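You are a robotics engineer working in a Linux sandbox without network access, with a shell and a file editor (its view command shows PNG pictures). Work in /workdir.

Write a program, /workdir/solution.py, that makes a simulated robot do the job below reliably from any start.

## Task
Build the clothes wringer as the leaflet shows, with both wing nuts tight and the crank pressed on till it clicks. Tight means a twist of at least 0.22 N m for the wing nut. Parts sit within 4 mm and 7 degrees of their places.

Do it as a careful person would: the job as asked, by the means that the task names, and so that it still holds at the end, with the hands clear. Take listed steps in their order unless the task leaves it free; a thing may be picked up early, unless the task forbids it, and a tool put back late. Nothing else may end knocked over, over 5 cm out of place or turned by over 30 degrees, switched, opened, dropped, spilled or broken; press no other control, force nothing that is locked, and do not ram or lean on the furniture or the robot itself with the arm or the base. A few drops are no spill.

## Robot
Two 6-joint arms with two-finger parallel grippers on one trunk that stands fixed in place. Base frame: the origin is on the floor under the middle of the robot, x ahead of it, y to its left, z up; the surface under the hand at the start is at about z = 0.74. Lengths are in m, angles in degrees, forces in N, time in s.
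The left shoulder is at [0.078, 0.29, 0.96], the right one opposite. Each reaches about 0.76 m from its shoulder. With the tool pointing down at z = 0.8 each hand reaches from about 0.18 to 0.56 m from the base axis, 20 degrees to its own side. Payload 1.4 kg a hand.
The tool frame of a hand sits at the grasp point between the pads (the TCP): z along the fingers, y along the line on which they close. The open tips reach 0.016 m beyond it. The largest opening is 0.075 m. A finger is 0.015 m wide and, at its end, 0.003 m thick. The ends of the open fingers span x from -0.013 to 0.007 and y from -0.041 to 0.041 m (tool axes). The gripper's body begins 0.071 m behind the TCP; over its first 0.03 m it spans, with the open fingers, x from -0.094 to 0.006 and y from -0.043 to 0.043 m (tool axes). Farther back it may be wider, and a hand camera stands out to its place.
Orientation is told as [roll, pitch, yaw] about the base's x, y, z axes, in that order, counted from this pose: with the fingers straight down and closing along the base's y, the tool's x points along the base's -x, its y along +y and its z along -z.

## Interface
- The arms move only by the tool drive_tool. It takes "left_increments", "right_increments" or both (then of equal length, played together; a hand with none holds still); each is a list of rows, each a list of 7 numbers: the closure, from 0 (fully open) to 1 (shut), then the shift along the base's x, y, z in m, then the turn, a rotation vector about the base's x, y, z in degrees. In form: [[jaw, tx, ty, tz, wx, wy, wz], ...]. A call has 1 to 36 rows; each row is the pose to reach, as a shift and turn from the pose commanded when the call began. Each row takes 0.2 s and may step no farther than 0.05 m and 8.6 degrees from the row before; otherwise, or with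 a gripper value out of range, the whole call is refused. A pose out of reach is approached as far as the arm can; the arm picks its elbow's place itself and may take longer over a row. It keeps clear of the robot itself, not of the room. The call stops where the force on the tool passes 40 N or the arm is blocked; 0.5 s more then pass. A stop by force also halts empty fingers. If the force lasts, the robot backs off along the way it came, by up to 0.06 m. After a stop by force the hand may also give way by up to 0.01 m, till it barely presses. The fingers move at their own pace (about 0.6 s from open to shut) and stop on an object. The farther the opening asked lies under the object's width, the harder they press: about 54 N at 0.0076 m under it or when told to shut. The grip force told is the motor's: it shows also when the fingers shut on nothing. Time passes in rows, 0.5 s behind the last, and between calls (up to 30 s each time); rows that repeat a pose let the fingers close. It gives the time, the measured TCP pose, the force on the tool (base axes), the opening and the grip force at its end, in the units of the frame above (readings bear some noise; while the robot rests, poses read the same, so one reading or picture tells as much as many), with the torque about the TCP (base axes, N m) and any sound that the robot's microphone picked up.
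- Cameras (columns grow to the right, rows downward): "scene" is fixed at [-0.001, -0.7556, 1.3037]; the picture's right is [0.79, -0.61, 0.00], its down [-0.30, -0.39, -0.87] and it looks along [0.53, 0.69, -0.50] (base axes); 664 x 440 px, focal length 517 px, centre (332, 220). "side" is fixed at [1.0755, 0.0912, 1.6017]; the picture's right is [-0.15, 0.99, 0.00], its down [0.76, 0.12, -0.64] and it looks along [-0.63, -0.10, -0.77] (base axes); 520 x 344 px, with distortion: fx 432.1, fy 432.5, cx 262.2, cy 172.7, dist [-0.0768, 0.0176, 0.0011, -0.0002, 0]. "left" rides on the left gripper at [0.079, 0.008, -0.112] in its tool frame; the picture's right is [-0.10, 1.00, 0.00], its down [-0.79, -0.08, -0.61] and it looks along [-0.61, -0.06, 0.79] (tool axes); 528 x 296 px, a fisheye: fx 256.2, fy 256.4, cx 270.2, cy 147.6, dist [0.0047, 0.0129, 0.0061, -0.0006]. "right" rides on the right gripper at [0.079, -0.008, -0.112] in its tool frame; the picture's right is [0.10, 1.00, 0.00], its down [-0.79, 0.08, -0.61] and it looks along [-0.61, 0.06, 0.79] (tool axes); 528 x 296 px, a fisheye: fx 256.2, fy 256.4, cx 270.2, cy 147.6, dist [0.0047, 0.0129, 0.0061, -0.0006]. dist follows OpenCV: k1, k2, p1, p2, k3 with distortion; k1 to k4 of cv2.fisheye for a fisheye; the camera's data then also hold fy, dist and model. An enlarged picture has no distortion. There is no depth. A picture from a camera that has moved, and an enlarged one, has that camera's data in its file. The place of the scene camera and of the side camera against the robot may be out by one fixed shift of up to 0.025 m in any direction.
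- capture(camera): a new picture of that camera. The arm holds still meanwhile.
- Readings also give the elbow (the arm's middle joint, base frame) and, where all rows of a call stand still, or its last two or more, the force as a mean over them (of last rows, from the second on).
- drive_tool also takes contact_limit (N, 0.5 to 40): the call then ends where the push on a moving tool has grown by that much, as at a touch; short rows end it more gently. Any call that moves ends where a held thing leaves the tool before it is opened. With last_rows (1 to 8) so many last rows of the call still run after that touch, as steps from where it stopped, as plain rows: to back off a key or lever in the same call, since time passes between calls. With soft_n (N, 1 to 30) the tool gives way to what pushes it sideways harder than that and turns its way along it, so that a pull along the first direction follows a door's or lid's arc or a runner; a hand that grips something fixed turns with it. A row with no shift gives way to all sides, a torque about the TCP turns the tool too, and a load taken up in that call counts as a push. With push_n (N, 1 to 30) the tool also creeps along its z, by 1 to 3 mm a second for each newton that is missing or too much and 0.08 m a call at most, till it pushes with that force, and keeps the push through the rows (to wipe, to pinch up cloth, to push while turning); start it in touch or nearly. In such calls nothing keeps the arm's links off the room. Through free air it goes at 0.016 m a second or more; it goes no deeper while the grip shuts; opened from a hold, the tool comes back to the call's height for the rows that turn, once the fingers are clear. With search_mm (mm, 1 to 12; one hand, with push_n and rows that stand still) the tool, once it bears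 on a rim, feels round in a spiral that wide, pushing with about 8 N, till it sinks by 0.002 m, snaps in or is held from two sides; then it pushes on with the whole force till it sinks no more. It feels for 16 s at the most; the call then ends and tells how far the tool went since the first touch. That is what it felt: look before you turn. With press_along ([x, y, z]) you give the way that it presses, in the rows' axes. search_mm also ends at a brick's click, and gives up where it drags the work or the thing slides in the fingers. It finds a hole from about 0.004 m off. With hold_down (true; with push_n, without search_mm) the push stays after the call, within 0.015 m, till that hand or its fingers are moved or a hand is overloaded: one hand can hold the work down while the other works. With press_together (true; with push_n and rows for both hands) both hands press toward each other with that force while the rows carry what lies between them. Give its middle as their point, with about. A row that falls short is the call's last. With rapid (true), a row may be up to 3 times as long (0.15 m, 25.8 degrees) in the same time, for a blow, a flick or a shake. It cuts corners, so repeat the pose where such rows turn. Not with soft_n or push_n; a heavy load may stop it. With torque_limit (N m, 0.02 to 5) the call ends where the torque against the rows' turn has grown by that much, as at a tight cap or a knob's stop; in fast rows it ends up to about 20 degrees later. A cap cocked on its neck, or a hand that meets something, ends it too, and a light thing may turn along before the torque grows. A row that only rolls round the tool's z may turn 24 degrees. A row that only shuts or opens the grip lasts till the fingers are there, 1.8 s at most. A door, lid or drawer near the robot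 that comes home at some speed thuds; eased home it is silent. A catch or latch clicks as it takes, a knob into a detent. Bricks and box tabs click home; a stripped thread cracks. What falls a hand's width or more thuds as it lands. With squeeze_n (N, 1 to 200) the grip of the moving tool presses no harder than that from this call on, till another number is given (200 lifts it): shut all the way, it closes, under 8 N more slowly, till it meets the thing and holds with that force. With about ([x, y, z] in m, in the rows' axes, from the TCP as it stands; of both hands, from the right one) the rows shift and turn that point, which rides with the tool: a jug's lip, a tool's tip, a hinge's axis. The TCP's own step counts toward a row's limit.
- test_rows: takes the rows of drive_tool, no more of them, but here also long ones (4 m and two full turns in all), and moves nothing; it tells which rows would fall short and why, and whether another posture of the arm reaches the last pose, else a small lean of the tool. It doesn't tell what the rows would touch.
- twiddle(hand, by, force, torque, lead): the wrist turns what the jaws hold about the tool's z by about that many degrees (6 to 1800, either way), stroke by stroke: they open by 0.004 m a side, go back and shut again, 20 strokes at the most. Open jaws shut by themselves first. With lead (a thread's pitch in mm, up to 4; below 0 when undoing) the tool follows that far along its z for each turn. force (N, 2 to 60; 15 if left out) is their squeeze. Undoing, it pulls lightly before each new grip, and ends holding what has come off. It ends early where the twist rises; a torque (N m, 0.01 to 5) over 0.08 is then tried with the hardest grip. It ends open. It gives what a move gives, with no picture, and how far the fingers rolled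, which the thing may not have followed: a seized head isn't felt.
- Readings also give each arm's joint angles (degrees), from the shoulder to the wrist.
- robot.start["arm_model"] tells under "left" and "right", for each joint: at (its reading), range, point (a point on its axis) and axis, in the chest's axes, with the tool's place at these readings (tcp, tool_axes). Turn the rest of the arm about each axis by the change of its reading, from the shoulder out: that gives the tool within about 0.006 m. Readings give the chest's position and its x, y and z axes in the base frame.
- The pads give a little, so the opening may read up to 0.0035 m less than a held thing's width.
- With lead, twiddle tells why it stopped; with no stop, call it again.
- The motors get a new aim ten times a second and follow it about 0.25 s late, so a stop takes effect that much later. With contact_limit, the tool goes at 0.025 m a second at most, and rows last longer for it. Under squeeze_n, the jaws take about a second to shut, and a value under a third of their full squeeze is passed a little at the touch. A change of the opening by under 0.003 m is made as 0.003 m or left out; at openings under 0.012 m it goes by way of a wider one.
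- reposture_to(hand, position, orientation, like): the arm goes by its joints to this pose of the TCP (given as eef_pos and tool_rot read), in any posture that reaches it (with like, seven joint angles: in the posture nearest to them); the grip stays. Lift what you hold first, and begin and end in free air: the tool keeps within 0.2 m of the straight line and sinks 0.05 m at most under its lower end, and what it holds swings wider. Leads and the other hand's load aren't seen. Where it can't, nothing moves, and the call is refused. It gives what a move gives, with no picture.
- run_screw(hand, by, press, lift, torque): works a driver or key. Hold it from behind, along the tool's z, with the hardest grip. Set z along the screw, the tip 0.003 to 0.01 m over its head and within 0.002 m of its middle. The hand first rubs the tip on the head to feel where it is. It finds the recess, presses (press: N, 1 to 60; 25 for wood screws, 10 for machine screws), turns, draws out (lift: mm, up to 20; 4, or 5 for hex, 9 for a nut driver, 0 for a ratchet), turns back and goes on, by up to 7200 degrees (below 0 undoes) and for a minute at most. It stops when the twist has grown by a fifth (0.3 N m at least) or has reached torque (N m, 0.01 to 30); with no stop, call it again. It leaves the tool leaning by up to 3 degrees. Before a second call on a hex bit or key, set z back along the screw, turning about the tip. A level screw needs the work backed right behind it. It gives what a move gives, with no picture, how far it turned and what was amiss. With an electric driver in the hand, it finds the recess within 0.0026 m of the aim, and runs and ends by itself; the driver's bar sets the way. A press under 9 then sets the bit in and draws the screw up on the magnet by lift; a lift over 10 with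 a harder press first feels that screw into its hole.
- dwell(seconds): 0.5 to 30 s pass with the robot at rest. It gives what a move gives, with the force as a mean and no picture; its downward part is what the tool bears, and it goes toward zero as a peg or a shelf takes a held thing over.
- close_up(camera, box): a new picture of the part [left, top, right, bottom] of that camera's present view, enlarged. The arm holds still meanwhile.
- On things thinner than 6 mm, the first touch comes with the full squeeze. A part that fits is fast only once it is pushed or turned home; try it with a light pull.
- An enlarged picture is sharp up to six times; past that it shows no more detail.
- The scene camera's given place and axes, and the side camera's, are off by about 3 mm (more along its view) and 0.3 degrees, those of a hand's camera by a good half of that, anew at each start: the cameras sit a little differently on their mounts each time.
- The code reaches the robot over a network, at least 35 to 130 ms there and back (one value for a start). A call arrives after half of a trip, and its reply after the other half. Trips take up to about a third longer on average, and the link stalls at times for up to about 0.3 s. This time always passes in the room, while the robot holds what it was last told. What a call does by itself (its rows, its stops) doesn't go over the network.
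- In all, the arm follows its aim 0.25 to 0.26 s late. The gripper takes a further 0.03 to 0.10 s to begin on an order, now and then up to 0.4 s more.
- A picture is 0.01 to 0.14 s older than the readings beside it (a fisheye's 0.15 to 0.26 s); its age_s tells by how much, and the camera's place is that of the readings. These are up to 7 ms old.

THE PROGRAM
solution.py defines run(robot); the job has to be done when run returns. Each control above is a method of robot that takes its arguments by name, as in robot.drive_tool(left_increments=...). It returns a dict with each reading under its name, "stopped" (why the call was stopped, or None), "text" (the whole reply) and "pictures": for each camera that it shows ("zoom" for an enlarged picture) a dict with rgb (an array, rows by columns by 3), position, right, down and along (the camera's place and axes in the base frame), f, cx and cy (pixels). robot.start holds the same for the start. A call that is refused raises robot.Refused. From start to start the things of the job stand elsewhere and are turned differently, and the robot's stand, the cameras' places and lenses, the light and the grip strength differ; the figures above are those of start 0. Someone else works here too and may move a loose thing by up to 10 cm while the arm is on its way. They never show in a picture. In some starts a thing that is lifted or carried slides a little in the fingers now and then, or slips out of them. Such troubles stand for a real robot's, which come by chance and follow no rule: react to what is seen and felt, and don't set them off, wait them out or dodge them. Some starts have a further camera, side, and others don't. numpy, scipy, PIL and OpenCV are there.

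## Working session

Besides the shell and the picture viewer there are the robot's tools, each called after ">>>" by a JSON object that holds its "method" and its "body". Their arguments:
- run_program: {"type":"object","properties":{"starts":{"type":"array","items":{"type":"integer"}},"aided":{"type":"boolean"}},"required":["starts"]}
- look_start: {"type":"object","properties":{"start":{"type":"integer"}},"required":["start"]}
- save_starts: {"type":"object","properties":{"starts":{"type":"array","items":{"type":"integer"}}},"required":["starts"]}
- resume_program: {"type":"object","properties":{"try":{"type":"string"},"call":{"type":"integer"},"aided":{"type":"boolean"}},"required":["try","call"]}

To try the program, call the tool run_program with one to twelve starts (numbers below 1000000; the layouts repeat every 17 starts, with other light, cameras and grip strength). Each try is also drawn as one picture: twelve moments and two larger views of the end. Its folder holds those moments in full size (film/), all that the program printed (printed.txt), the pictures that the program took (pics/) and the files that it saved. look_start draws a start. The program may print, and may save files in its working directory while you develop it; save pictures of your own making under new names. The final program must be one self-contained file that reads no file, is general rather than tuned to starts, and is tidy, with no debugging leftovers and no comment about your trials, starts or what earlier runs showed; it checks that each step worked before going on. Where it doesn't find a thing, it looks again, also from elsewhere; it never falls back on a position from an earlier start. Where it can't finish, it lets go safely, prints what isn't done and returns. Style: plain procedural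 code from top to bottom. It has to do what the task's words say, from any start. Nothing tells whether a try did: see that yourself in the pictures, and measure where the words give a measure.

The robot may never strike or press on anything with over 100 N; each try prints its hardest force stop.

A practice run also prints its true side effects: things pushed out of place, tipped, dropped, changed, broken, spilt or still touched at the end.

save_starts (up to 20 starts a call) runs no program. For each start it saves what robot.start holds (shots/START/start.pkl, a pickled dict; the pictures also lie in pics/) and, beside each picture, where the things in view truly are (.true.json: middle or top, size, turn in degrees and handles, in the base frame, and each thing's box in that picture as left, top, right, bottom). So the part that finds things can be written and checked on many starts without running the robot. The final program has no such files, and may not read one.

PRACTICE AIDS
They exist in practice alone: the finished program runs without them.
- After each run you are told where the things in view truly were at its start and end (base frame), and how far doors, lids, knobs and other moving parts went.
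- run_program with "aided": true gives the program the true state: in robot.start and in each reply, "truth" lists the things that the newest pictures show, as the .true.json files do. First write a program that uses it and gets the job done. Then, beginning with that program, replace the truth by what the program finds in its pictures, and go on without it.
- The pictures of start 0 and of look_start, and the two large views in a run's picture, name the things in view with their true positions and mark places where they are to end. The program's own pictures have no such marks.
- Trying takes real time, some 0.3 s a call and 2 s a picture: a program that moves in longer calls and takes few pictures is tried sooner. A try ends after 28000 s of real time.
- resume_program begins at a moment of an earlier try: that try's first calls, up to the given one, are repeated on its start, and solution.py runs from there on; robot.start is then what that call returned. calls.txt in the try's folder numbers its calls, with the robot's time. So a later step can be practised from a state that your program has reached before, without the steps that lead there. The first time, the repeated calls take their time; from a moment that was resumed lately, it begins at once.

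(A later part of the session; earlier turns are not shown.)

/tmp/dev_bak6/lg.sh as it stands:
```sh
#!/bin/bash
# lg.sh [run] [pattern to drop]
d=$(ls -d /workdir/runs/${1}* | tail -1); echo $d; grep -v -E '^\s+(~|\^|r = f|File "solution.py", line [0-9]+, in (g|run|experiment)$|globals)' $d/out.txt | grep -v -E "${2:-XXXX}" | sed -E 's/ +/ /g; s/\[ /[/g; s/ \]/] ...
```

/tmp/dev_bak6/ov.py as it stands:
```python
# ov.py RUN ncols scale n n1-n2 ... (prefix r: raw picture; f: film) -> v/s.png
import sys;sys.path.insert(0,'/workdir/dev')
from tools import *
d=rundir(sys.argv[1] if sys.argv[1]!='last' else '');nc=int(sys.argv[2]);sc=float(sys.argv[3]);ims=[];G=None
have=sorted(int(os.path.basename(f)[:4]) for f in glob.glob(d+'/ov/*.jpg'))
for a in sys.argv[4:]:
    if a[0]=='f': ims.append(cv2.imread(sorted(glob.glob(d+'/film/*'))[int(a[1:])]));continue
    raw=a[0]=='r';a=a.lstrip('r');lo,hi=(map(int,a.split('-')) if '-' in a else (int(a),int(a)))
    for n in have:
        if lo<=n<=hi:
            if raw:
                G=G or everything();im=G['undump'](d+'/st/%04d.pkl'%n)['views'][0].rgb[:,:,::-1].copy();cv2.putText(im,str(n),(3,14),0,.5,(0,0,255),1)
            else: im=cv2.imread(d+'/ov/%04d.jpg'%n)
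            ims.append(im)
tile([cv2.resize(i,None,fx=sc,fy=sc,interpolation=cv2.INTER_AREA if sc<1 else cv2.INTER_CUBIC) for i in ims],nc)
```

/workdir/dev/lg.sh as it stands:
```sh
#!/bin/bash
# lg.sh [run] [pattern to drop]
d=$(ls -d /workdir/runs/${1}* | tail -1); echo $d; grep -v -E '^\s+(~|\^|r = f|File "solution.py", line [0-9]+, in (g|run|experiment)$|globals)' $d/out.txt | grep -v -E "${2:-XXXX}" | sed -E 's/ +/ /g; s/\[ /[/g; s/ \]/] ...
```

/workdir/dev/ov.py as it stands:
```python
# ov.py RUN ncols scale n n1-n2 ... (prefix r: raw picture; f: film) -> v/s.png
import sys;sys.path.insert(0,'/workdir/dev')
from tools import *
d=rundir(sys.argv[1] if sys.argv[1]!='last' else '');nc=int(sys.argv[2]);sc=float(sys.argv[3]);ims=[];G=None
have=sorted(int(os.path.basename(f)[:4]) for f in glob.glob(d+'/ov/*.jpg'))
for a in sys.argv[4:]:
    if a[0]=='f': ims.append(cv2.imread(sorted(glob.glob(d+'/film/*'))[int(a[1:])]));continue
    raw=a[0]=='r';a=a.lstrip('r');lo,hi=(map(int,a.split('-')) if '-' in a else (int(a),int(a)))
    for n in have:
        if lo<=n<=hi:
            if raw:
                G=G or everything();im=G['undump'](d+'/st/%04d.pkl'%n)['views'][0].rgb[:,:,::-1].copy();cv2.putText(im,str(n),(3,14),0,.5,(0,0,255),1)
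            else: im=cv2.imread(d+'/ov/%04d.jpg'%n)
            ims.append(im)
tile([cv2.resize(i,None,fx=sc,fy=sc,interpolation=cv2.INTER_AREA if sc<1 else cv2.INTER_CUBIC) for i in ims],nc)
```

View /workdir/v/s.png

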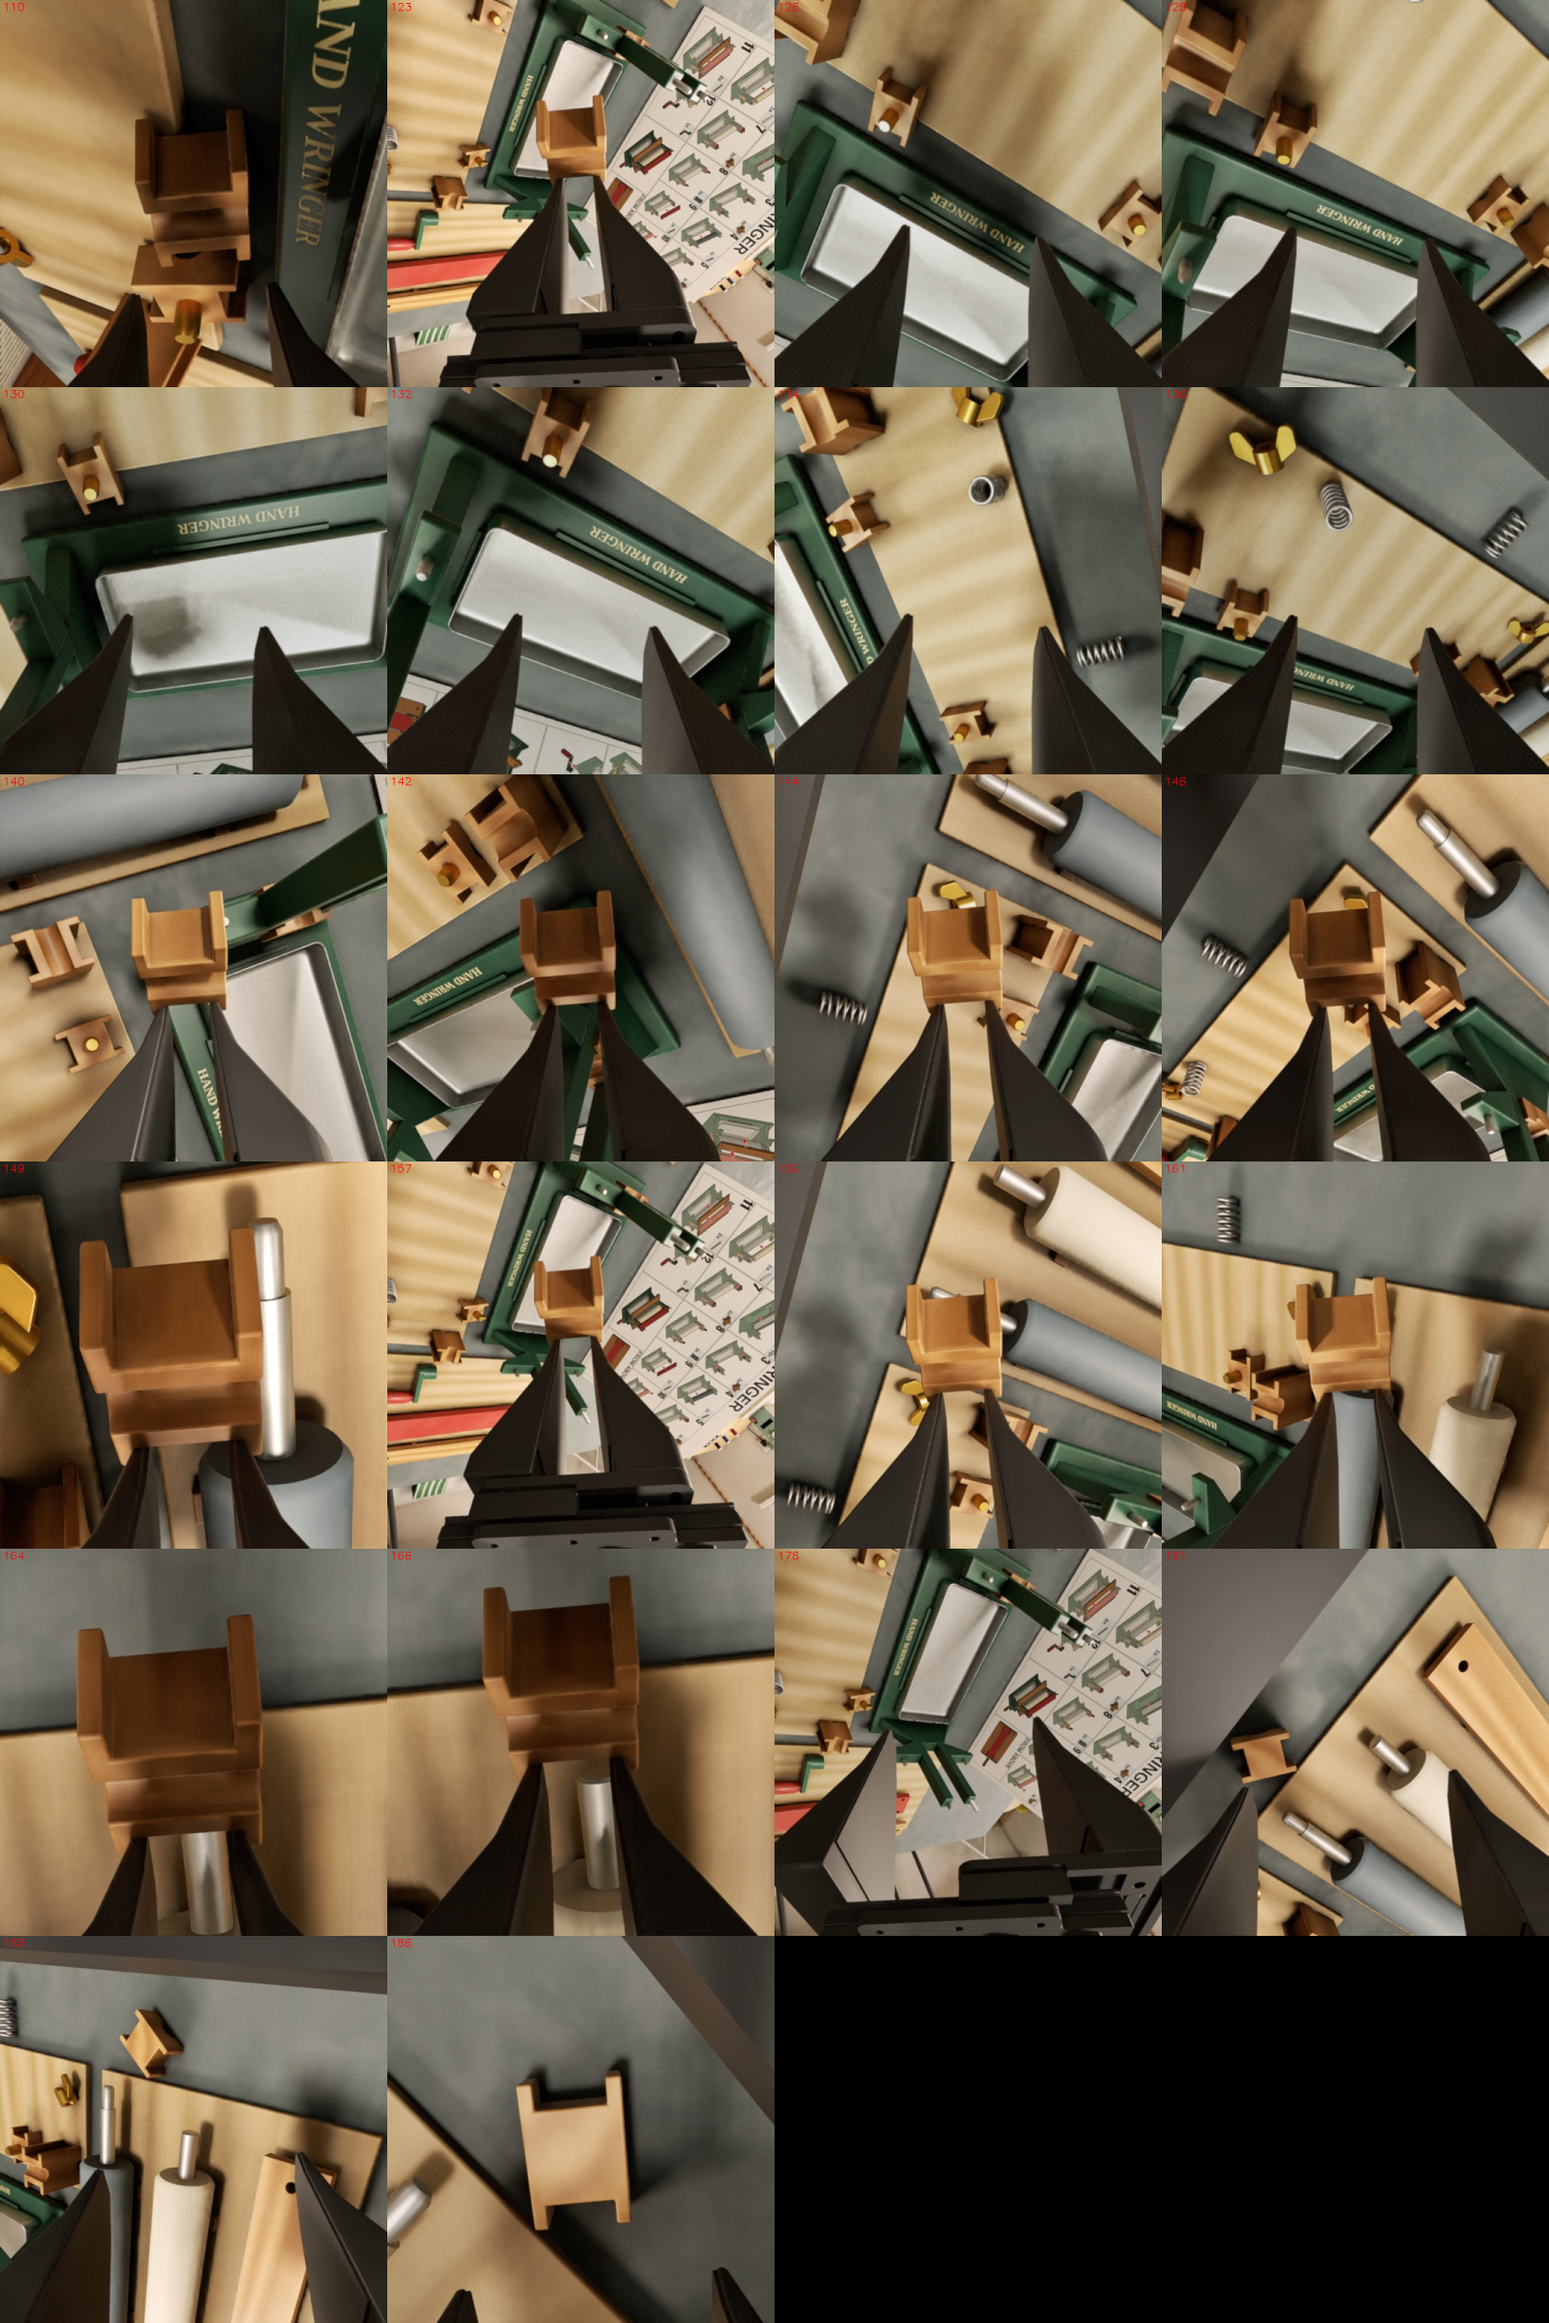

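```bash
cd /workdir; dev/lg.sh 038_start4 " fit | settle | swing |STROKE" | grep -v " M " | cut -c1-170
```

```text
/workdir/runs/038_start4
[35 56s] SEARCH
[35 56s] survey lacks []
[35 56s] == CK survey wall 204 cpu 99
[35 56s] TAKE r drip pan [-2. -238.7 17.4] w1 tilt20 yaw0 [49.6 40. 16.]
[42 96s] took 2.4 [0. -0.3 0.5] [-0.1 0. 0.]
[44 98s] INSERT r drip pan [0. 0. 12.5] h1 tilt20 yaw91
[67 140s] sits True [[-0.1, 0.5, -0.7], [-0.2, 0.5, 0.3]]
[67 140s] ended at [-0.2 0.4 12.2] [0.18 0.48 179.95]
[67 140s] == CK drip pan wall 310 cpu 118
[69 151s] TAKE l bottom bearing [-186.4 40.3 17.3] w27 tilt50 yaw-15 [11. 0. 18.]
[76 160s] took 26.2 [0.2 -0. -0.2] [0. 0.3 0.]
[78 162s] INSERT l bottom bearing [0. 126. 70.] h27 tilt53 yaw1
[96 192s] sits True [[0.5, 0.1, -0.3]]
[96 192s] ended at [0.5 126.1 69.7] [0.46 0.84 -179.86]
[96 192s] == CK bottom bearing wall 377 cpu 133
[97 201s] TAKE r bottom bearing [-234.6 -38.3 15.8] w27 tilt9 yaw17 [-11. 0. 14.]
[105 216s] took 26.4 [0.2 -0. -0.3] [0. -0.3 0.]
[107 218s] SETDOWN [-180.6 -9.5 7.9] tilt9 yaw152
[112 227s] TAKE r bottom bearing [-180.6 -9.5 17.9] w27 tilt50 yaw-30 [11. 0. 18.]
[120 241s] took 26.2 [-1. -0. -0.5] [0. 0. 0.]
[122 242s] INSERT r bottom bearing [0. -126. 70.] h27 tilt53 yaw1
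[146 278s] sits True [[0.6, -0.5, -0.8]]
[146 278s] ended at [0.6 -126.5 69.2] [-0.41 0.84 179.18]
[146 278s] == CK bottom bearing wall 482 cpu 152
[147 285s] TAKE l grey roller [-60.8 216.4 24.4] w44 tilt0 yaw102 [0. -20. -4.]
[156 302s] took 43.6 [-0. -0.8 -3.8] [-0.3 0. 0.]
[158 304s] INSERT l grey roller [0. 0. 89.2] h1 tilt75 yaw1
[178 342s] sits True [[-0.2, 2.1, -2.2], [-1.3, 2.1, 1.5]]
[178 342s] ended at [-0.7 2.1 88.9] [-0.87 -75.74 0.33]
[178 342s] == CK grey roller wall 565 cpu 167
[179 350s] TAKE l tall bearing [-133.3 146.8 29.5] w27 tilt60 yaw1 [-4. 0. 37.]
[186 363s] took 26.4 [-0.1 0. -0.6] [0. -0.1 0.]
[188 365s] INSERT l tall bearing [0. 126. 90.] h1 tilt58 yaw2
[206 394s] sits True [[0.6, 0.0, 0.5]]
[206 394s] ended at [0.6 126. 90.5] [-0.02 -0.11 -0.11]
[206 394s] == CK tall bearing wall 637 cpu 180
[207 402s] TAKE r tall bearing [-131.3 -150.2 28.1] w27 tilt40 yaw2 [-11. 0. 42.]
[215 416s] took 26.2 [-1.2 0. -0.6] [0. 0.4 0.]
[217 417s] INSERT r tall bearing [0. -126. 90.] h1 tilt40 yaw0
[246 460s] sits True [[0.2, 0.1, -1.3]]
[246 460s] ended at [0.2 -125.9 88.7] [-0.12 0.07 0.14]
[246 460s] == CK tall bearing wall 732 cpu 198
[247 468s] TAKE l cream roller [-62.3 299.1 25.5] w44 tilt20 yaw1 [0. 0. 4.]
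[254 479s] took 43.1 [0. 0.5 -0.7] [0.1 0. 0.]
[256 481s] INSERT l cream roller [0. 0. 134.2] h1 tilt48 yaw-26
[285 522s] sits True [[-1.0, 1.2, 0.5], [0.5, 1.2, -0.3]]
[285 522s] ended at [-0.2 1.2 134.3] [0.32 -44.8 0.26]
[285 522s] == CK cream roller wall 823 cpu 217
[286 529s] TAKE l pinned bearing [-133.2 88.7 23.2] w27 tilt50 yaw1 [11. 0. 16.]
[293 540s] took 26.4 [0.4 0. 0.3] [0. 0.2 0.]
[295 542s] INSERT l pinned bearing [0. 126. 135.] h18 tilt50 yaw1
[312 566s] sits True [[0.2, -0.2, -0.3]]
[312 566s] ended at [0.2 125.8 134.7] [0.5 -0.5 -1.05]
[312 566s] == CK pinned bearing wall 886 cpu 230
[313 573s] TAKE r pinned bearing [-133.5 -88.1 23.3] w27 tilt30 yaw0 [-11. 0. 16.]
[320 583s] took 26.4 [-1.5 0. -0.3] [0. 0.3 0.]
[322 584s] INSERT r pinned bearing [0. -126. 135.] h18 tilt31 yaw2
[339 611s] sits True [[0.1, -0.2, -0.4]]
[339 611s] ended at [0.1 -126.2 134.6] [-0.11 0.06 0.8]
[339 611s] == CK pinned bearing wall 957 cpu 242
[340 630s] TAKE l spring [-241.5 35.3 15.7] w17 tilt42 yaw-90 [1. 0. 31.7]
[349 649s] took 14.7 [-0.5 0. -0.5] [0. 0.2 -0.]
[351 650s] INSERT l spring [0. 126. 153.] h2 tilt41 yaw1
[371 685s] sits True [[-0.0, -0.4, 0.7]]
[371 685s] ended at [-0. 125.6 153.7] [1.62 1.29 179.94]
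[371 685s] == CK spring wall 1098 cpu 277
[372 698s] TAKE r spring [-112.6 37.9 15.8] w17 tilt30 yaw28 [-0.1 -0. 31.7]
[380 714s] took 15.8 [0. 0. -1.4] [0.2 -0.3 0.]
[382 716s] INSERT r spring [0. -126. 153.] h2 tilt31 yaw0
[402 748s] sits True [[-1.1, 0.6, 0.4]]
[402 748s] ended at [-1.1 -125.4 153.4] [0.18 0.39 -30.02]
[402 748s] == CK spring wall 1213 cpu 305
[403 758s] TAKE r bridge [-63.5 -347.6 24.6] w56 tilt50 yaw1 [0. 0. 9.]
[410 769s] took 55.4 [0. -0.5 -0.1] [-0.1 0. 0.]
[412 771s] PASS [377.9 103.7 885.4] [46.7 -26.96 112.74] tilt63 yaw61
[414 781s] TAKE l bridge [-165.8 190.8 152.7] w12 tilt46 yaw-74 [15. -40. 6.]
[421 791s] took 11.7 [0.8 0.6 0.] [0. 0. -0.1]
[426 800s] INSERT l bridge [0. 0. 185.] h1 tilt89 yaw-10
[450 834s] sits False [[-0.3, 0.7, -0.0], [5.9, 1.8, 0.2]]
[456 850s] sits True [[0.0, 0.4, -3.4], [-0.5, 0.4, 0.6]]
[456 850s] ended at [-0.2 0.4 183.6] [0.67 1.53 179.86]
[456 850s] == CK bridge wall 1390 cpu 329
[456 850s] TAKE l wing nut [-201.3 110.5 17.5] w4 tilt50 yaw-90 [-13.5 0. 18.]
[463 864s] took 3.1 [0. -0. -1.] [0. 0.1 0.]
[465 866s] INSERT l wing nut [-20.7 126. 198.] h4 tilt52 yaw10
[484 895s] caught True [-1.2 -0.4 0.3] [0.01 -0.07 0.06]
[488 898s] sits True [[0.3, 0.1, 4.0]]
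[488 898s] ended at [-20.4 126.1 202.] [0.76 0.07 110.48]
[630 1195s] STOPPED stopped in row 8 (left hand): the torque grew by the amount asked; the commanded pose is now the measured one
[635 1201s] == CK wing nut wall 2202 cpu 391
[636 1206s] TAKE r wing nut [-195.3 -148. 14.4] w36 tilt1 yaw-135 [0. 4.5 10.5]
[643 1216s] took 34.8 [-0. 1.3 -0.3] [-0.2 0. 0.]
[645 1218s] SETDOWN [-191.9 -107.3 16.] tilt1 yaw55
[650 1229s] TAKE r wing nut [-197. -98.1 16.] w36 tilt30 yaw-60 [0. 2.6 17.4]
wing nut: the wing nut was missed by the fingers, which shut to 0 mm
[660 1247s] RECOVER
[668 1258s] SEARCH
[673 1268s] TAKE r wing nut [-186.2 -116. 12.8] w36 tilt9 yaw-100 [0. 4.5 10.5]
[681 1283s] took 34.8 [-0. 2.4 -1.9] [0.3 0. 0.]
[683 1285s] SETDOWN [-202.2 -29.5 16.] tilt1 yaw92
[689 1297s] TAKE r wing nut [-197.1 -38.6 16.] w36 tilt30 yaw120 [0. 2.6 17.4]
wing nut: the wing nut was missed by the fingers, which shut to 23 mm
[700 1318s] RECOVER
[708 1328s] SEARCH
[713 1339s] TAKE r wing nut [-211.1 -39.7 15.1] w36 tilt8 yaw33 [0. 4.5 15.5]
[721 1354s] took 34.8 [0. -0.6 -0.1] [0.1 0. 0.]
[723 1356s] INSERT r wing nut [20.7 -126. 198.] h4 tilt90 yaw61
[742 1388s] caught True [-5.2 -2.1 0.1] [0.32 -0.13 0.23]
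[746 1393s] sits True [[-0.3, -0.9, 4.7]]
[746 1393s] ended at [20.4 -126.9 202.7] [-0.03 0.28 77.09]
[874 1659s] STOPPED stopped in row 3 (right hand): the torque grew by the amount asked; the commanded pose is now the measured one
[879 1666s] == CK wing nut wall 3039 cpu 463
[879 1666s] TAKE r feed board [-80.9 -426. 22.2] w46 tilt50 yaw1 [0. 0. 7.]
[887 1680s] took 45.1 [0. -1. 0.3] [-0.1 0. 0.]
[889 1682s] PASS [296.9 1.8 886.1] [57.99 -15.54 140.] tilt63 yaw90
[891 1690s] TAKE l feed board [-233.1 107.4 148.8] w10 tilt69 yaw-98 [13. -131. 5.]
[898 1700s] took 9.7 [0.3 -0.1 0.] [0. 0. -0.2]
[903 1708s] PASS [376.5 0. 886.1] [68.88 -0. 166.3] tilt72 yaw-72
[905 1711s] TAKE r feed board [-157.8 92. 153.4] w10 tilt69 yaw66 [13. 131. 5.]
[913 1723s] took 9.7 [-0.5 0.5 0.] [0. 0. 0.]
[918 1731s] INSERT r feed board [56.5 0. 97.] h9 tilt82 yaw67
feed board: the feed board does not go in
[1036 1836s] RECOVER
[1043 1844s] INSERT r feed board [56.5 0. 97.] h9 tilt83 yaw66
[1132 1928s] sits True [[-0.7, -1.2, -1.5], [0.9, -1.2, -0.0]]
[1132 1928s] ended at [56.6 -1.2 96.3] [0.28 -0.51 -179.63]
[1132 1928s] == CK feed board wall 3658 cpu 524
feed board: the right arm fell short of its goal
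[1134 1937s] RECOVER
feed board: the right arm fell short of its goal
[1141 1945s] RECOVER
feed board: the right arm fell short of its goal
[1148 1953s] RECOVER
feed board: the right arm fell short of its goal
[1155 1961s] RECOVER
feed board: the right arm fell short of its goal
[1162 1969s] RECOVER
feed board: the right arm fell short of its goal
[1169 1978s] RECOVER
[1176 1987s] STOPPED stopped in row 2 (right hand): the force on the tool passed its limit at 74 N (the readings are from after the stop); the commanded pose is now the m
feed board: the right arm fell short of its goal
[1176 1987s] RECOVER
feed board: the right arm fell short of its goal
Giving up: the feed board could not be fitted
The right hand is not clear: the right arm fell short of its goal
Not done: feed board, crank
[1192 2013s] END wall 3724 cpu 530
```

```bash
cd /workdir; dev/lg.sh 038_start4 " fit " | sed -n '/\[918 /,$p' | cut -c1-170 | head -150; python3 dev/ov.py 038_start4 4 0.7 1036-1043 1120-1192 f11
```

```text
[918 1731s] INSERT r feed board [56.5 0. 97.] h9 tilt82 yaw67
[921 1737s] M r L32 [58.3 -1.3 135.8] [0.4 17.5 -0.1] v [2.2 1.] F [3. 0. -2.]
[924 1745s] M l NOFRAME L32 [59.6 -1.8 135.6] [0.4 17.7 -0.7] v [1.5 0.9] F [3. 0. -2.]
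[926 1745s] M l L32 [53. -0.1 135.3] [-0. 17.7 1.4] v [0.7 0.9] F [3. 0. -2.]
[927 1750s] settle r [2.3 0.6 4.7] [-0. -1.9 0.2]
[930 1750s] M lr L19 [59.4 -1.3 120.9] [-0.2 16.9 0.1] v [0.6 0.5] F [-3. -1. 1.]
[931 1753s] settle r [1.7 -0. 3.1] [-0.2 -1.5 -0.3]
[934 1753s] M lr L19 [59.4 -0. 117.8] [-0.3 17.4 -0.3] v [0.5 0.4] F [-2. 1. -0.]
[935 1756s] settle r [1.4 0.2 2.9] [0.1 -1.1 0.1]
[938 1756s] M lr L19 [57.8 0.3 118.6] [-0.1 18. 0.2] v [0.5 0.4] F [-2. 0. 1.]
[939 1760s] settle r [1.1 -0.3 2.4] [-0.1 -1.2 -0.]
[942 1760s] M lr L19 [57.8 -0.3 117.4] [-0.2 17.9 -0.] v [0.5 0.4] F [-2. 0. 0.]
[943 1763s] settle r [0.1 -0.5 -0.1] [-0.5 -0.9 -0.1]
[946 1763s] M lr L19 [57.1 -0.8 114.6] [-0.4 18.1 -0.2] v [0.5 0.4] F [-2. 0. 0.]
[950 1766s] M lr L9 [55.9 0.9 111.] [-0.3 18. 0.5] v [0.5 0.4] F [-5. -0. 2.]
[954 1768s] M lr L9 [54.7 1.1 111.] [-0.2 17.2 1.] v [0.5 0.4] F [-4. -0. 3.]
[957 1774s] settle r [1. -1.1 2.2] [0.2 0.2 -0.1]
[960 1774s] M lr L19 [59.4 -1.5 117.7] [0.2 18.6 -0.1] v [0.6 0.5] F [-2. 1. -0.]
[961 1777s] settle r [-0.4 1. 2.6] [-0.2 -0.4 0.1]
[964 1777s] M lr L19 [57.1 0.5 117.2] [-0.2 18.8 0.1] v [0.5 0.5] F [-2. -0. 1.]
[968 1780s] M lr L9 [55.3 1.1 110.1] [-0.1 18.4 0.8] v [0.5 0.4] F [-6. -0. 1.]
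[972 1783s] M lr L9 [54.4 0.9 110.3] [-0. 17.9 1.2] v [0.5 0.4] F [-3. -1. 3.]
[975 1788s] settle r [1.7 -0.9 3.8] [-0.1 -0.7 -0.1]
[978 1788s] M lr L19 [58.3 -1.5 118.9] [-0.1 18.2 -0.2] v [0.6 0.5] F [-3. 0. 0.]
[979 1792s] settle r [-0.2 0.1 1.5] [0.2 0.1 0.2]
[982 1792s] M lr L19 [54.9 -0.2 117.4] [0.2 18.9 0.3] v [0.5 0.5] F [-3. -0. 0.]
[983 1795s] settle r [-0.2 -0.2 -0.3] [-0. -0.1 0.]
[986 1795s] M lr L19 [55.3 -0.5 114.9] [-0.1 18.8 0.1] v [0.5 0.4] F [-3. -0. -0.]
[990 1798s] M lr L9 [56.3 0.4 108.5] [-0.2 18.7 0.] v [0.5 0.4] F [-5. -0. 2.]
[994 1800s] M lr L9 [56.1 0.4 108.6] [-0.2 18.6 0.1] v [0.5 0.4] F [-5. -1. 3.]
[997 1806s] settle r [1.5 0.8 5.3] [-0.3 -1. -0.1]
[1000 1806s] M lr L19 [58.3 2. 119.3] [-0.2 17.9 -0.1] v [0.6 0.5] F [-5. 1. 1.]
[1001 1809s] settle r [-0.1 0.3 0.7] [-0.1 -0.2 -0.1]
[1004 1809s] M lr L19 [56.9 1.5 116.] [-0.1 18.8 -0.1] v [0.5 0.5] F [-3. 1. 0.]
[1008 1812s] M lr L9 [57.2 1.5 110.7] [-0.1 18.7 0.1] v [0.5 0.4] F [-4. -0. 2.]
[1012 1815s] M lr L9 [56. 1.5 111.] [-0. 17.8 0.6] v [0.5 0.4] F [-4. 0. 3.]
[1015 1820s] settle r [-1.5 -0.9 2.1] [-0.1 0. 0.1]
[1018 1820s] M lr L19 [56.7 -4.1 116.8] [-0.2 18.8 -1.8] v [0.6 0.5] F [-3. 0. 1.]
[1019 1824s] settle r [0.5 0.9 2.7] [-0. -0.4 -0.1]
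[1022 1824s] M lr L19 [58.2 0.2 118.1] [-0.1 18.7 -0.1] v [0.5 0.5] F [-4. 0. -0.]
[1023 1827s] settle r [-0.3 -0.6 -1.4] [0.1 0.2 0.]
[1026 1827s] M lr L19 [57.1 -1.1 114.4] [0.1 19.3 -0.] v [0.5 0.4] F [-3. 0. 1.]
[1030 1830s] M lr L9 [56.3 0.3 109.6] [-0. 19.1 0.2] v [0.5 0.4] F [-3. 1. 2.]
[1034 1833s] M lr L9 [56. 0.5 109.3] [0. 18.7 0.3] v [0.5 0.4] F [-6. 0. 2.]
feed board: the feed board does not go in
[1036 1836s] RECOVER
[1043 1844s] INSERT r feed board [56.5 0. 97.] h9 tilt83 yaw66
[1048 1852s] M r L32 [55.1 3.9 127.4] [0.3 19.3 2.1] v [2.1 1.] F [1. 0. -3.]
[1051 1860s] M l L32 [56.5 2.6 128.1] [0.4 19.3 0.7] v [0.7 0.8] F [1. 0. -2.]
[1053 1860s] M l L32 [56. 1.9 128.1] [0.4 19.4 0.3] v [0.5 0.6] F [1. 0. -2.]
[1054 1863s] settle r [0.2 0.6 4.4] [-0.1 -0.6 0.2]
[1057 1863s] M lr L19 [56.7 -0.4 119.7] [-0.1 18.4 0.1] v [0.5 0.5] F [-2. 0. 1.]
[1061 1867s] M lr L9 [56.5 -0.5 109.9] [-0.2 18.5 0.3] v [0.5 0.4] F [-5. 0. 2.]
[1065 1869s] M lr L9 [56.1 -0.3 110.] [-0.2 18.1 0.5] v [0.5 0.4] F [-4. 1. 2.]
[1068 1875s] settle r [0.5 0.1 1.8] [0. -0.4 0.]
[1071 1875s] M lr L19 [57.3 1.2 116.6] [0.2 18.1 0.3] v [0.6 0.5] F [-3. -0. 1.]
[1075 1878s] M lr L9 [57. 1.5 113.2] [0.1 17. 0.8] v [0.5 0.5] F [-4. -1. 2.]
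[1079 1881s] M lr L9 [55.1 1.7 113.7] [0.3 16.1 1.7] v [0.5 0.4] F [-4. -1. 3.]
[1082 1887s] settle r [0.5 -0.5 3.7] [-0.2 -0.6 0.2]
[1085 1887s] M lr L19 [63.9 -27.2 123.] [2.9 18.3 -2.] v [3.1 1.6] F [-4. 1. 1.]
[1086 1890s] settle r [7.2 -9.1 4.9] [-0.6 -0.9 -2.]
[1089 1890s] M lr L19 [61.4 12.7 114.3] [-3.2 17.7 -2.2] v [0.6 0.7] F [-1. -2. 1.]
[1090 1894s] settle r [-3.1 5. -2.3] [0.2 0.4 0.5]
[1093 1894s] M lr L19 [52.6 3.5 113.3] [0. 19.4 0.7] v [0.5 0.5] F [-2. 0. 1.]
[1094 1898s] settle r [-1.6 2.2 0.8] [0.1 -0. 0.7]
[1097 1898s] M lr L19 [55.4 0.2 111.3] [-1.9 19.7 -0.5] v [1. 0.6] F [-2. 1. 1.]
[1098 1901s] settle r [-0.2 1.4 -2.] [0.3 0.5 0.2]
[1101 1901s] M lr L19 [55. -0.4 113.4] [-0.2 19.8 0.1] v [0.6 0.5] F [-3. 0. 0.]
[1102 1904s] settle r [-0.4 0. -1.2] [-0.1 -0.1 -0.2]
[1105 1904s] M lr L19 [56.1 -0.8 115.6] [0.5 18.6 0.2] v [0.5 0.4] F [-2. -0. 1.]
[1109 1908s] M lr L9 [54.9 0.2 111.8] [0.7 17.9 1.] v [0.5 0.4] F [-6. 0. 3.]
[1113 1910s] M lr L9 [54.4 0.3 112.] [0.9 17.1 1.4] v [0.5 0.4] F [-7. 0. 4.]
[1116 1916s] settle r [0.2 0.7 2.4] [0.1 0.3 0.]
[1119 1916s] M lr L19 [57.1 -1.8 118.3] [0.5 18.5 -1.8] v [0.6 0.5] F [-3. -0. 1.]
[1120 1920s] settle r [-0.1 0.2 2.] [-0. -0. 0.]
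[1123 1920s] M lr L19 [55.7 0.4 117.9] [0.1 18.9 -0.] v [0.5 0.5] F [-3. -0. -0.]
[1127 1923s] M lr L9 [56.9 0.4 106.9] [0.1 19. -0.1] v [0.5 0.4] F [-3. 0. 0.]
[1132 1928s] M lr L0 [56.6 -1.2 96.3] [-0.3 -0.2 0.4] v [0.4 0.5] F 
[1132 1928s] sits True [[-0.7, -1.2, -1.5], [0.9, -1.2, -0.0]]
[1132 1928s] ended at [56.6 -1.2 96.3] [0.28 -0.51 -179.63]
[1132 1928s] == CK feed board wall 3658 cpu 524
feed board: the right arm fell short of its goal
[1134 1937s] RECOVER
feed board: the right arm fell short of its goal
[1141 1945s] RECOVER
feed board: the right arm fell short of its goal
[1148 1953s] RECOVER
feed board: the right arm fell short of its goal
[1155 1961s] RECOVER
feed board: the right arm fell short of its goal
[1162 1969s] RECOVER
feed board: the right arm fell short of its goal
[1169 1978s] RECOVER
[1176 1987s] STOPPED stopped in row 2 (right hand): the force on the tool passed its limit at 74 N (the readings are from after the stop); the commanded pose is now the m
feed board: the right arm fell short of its goal
[1176 1987s] RECOVER
feed board: the right arm fell short of its goal
Giving up: the feed board could not be fitted
The right hand is not clear: the right arm fell short of its goal
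Not done: feed board, crank
[1192 2013s] END wall 3724 cpu 530
```

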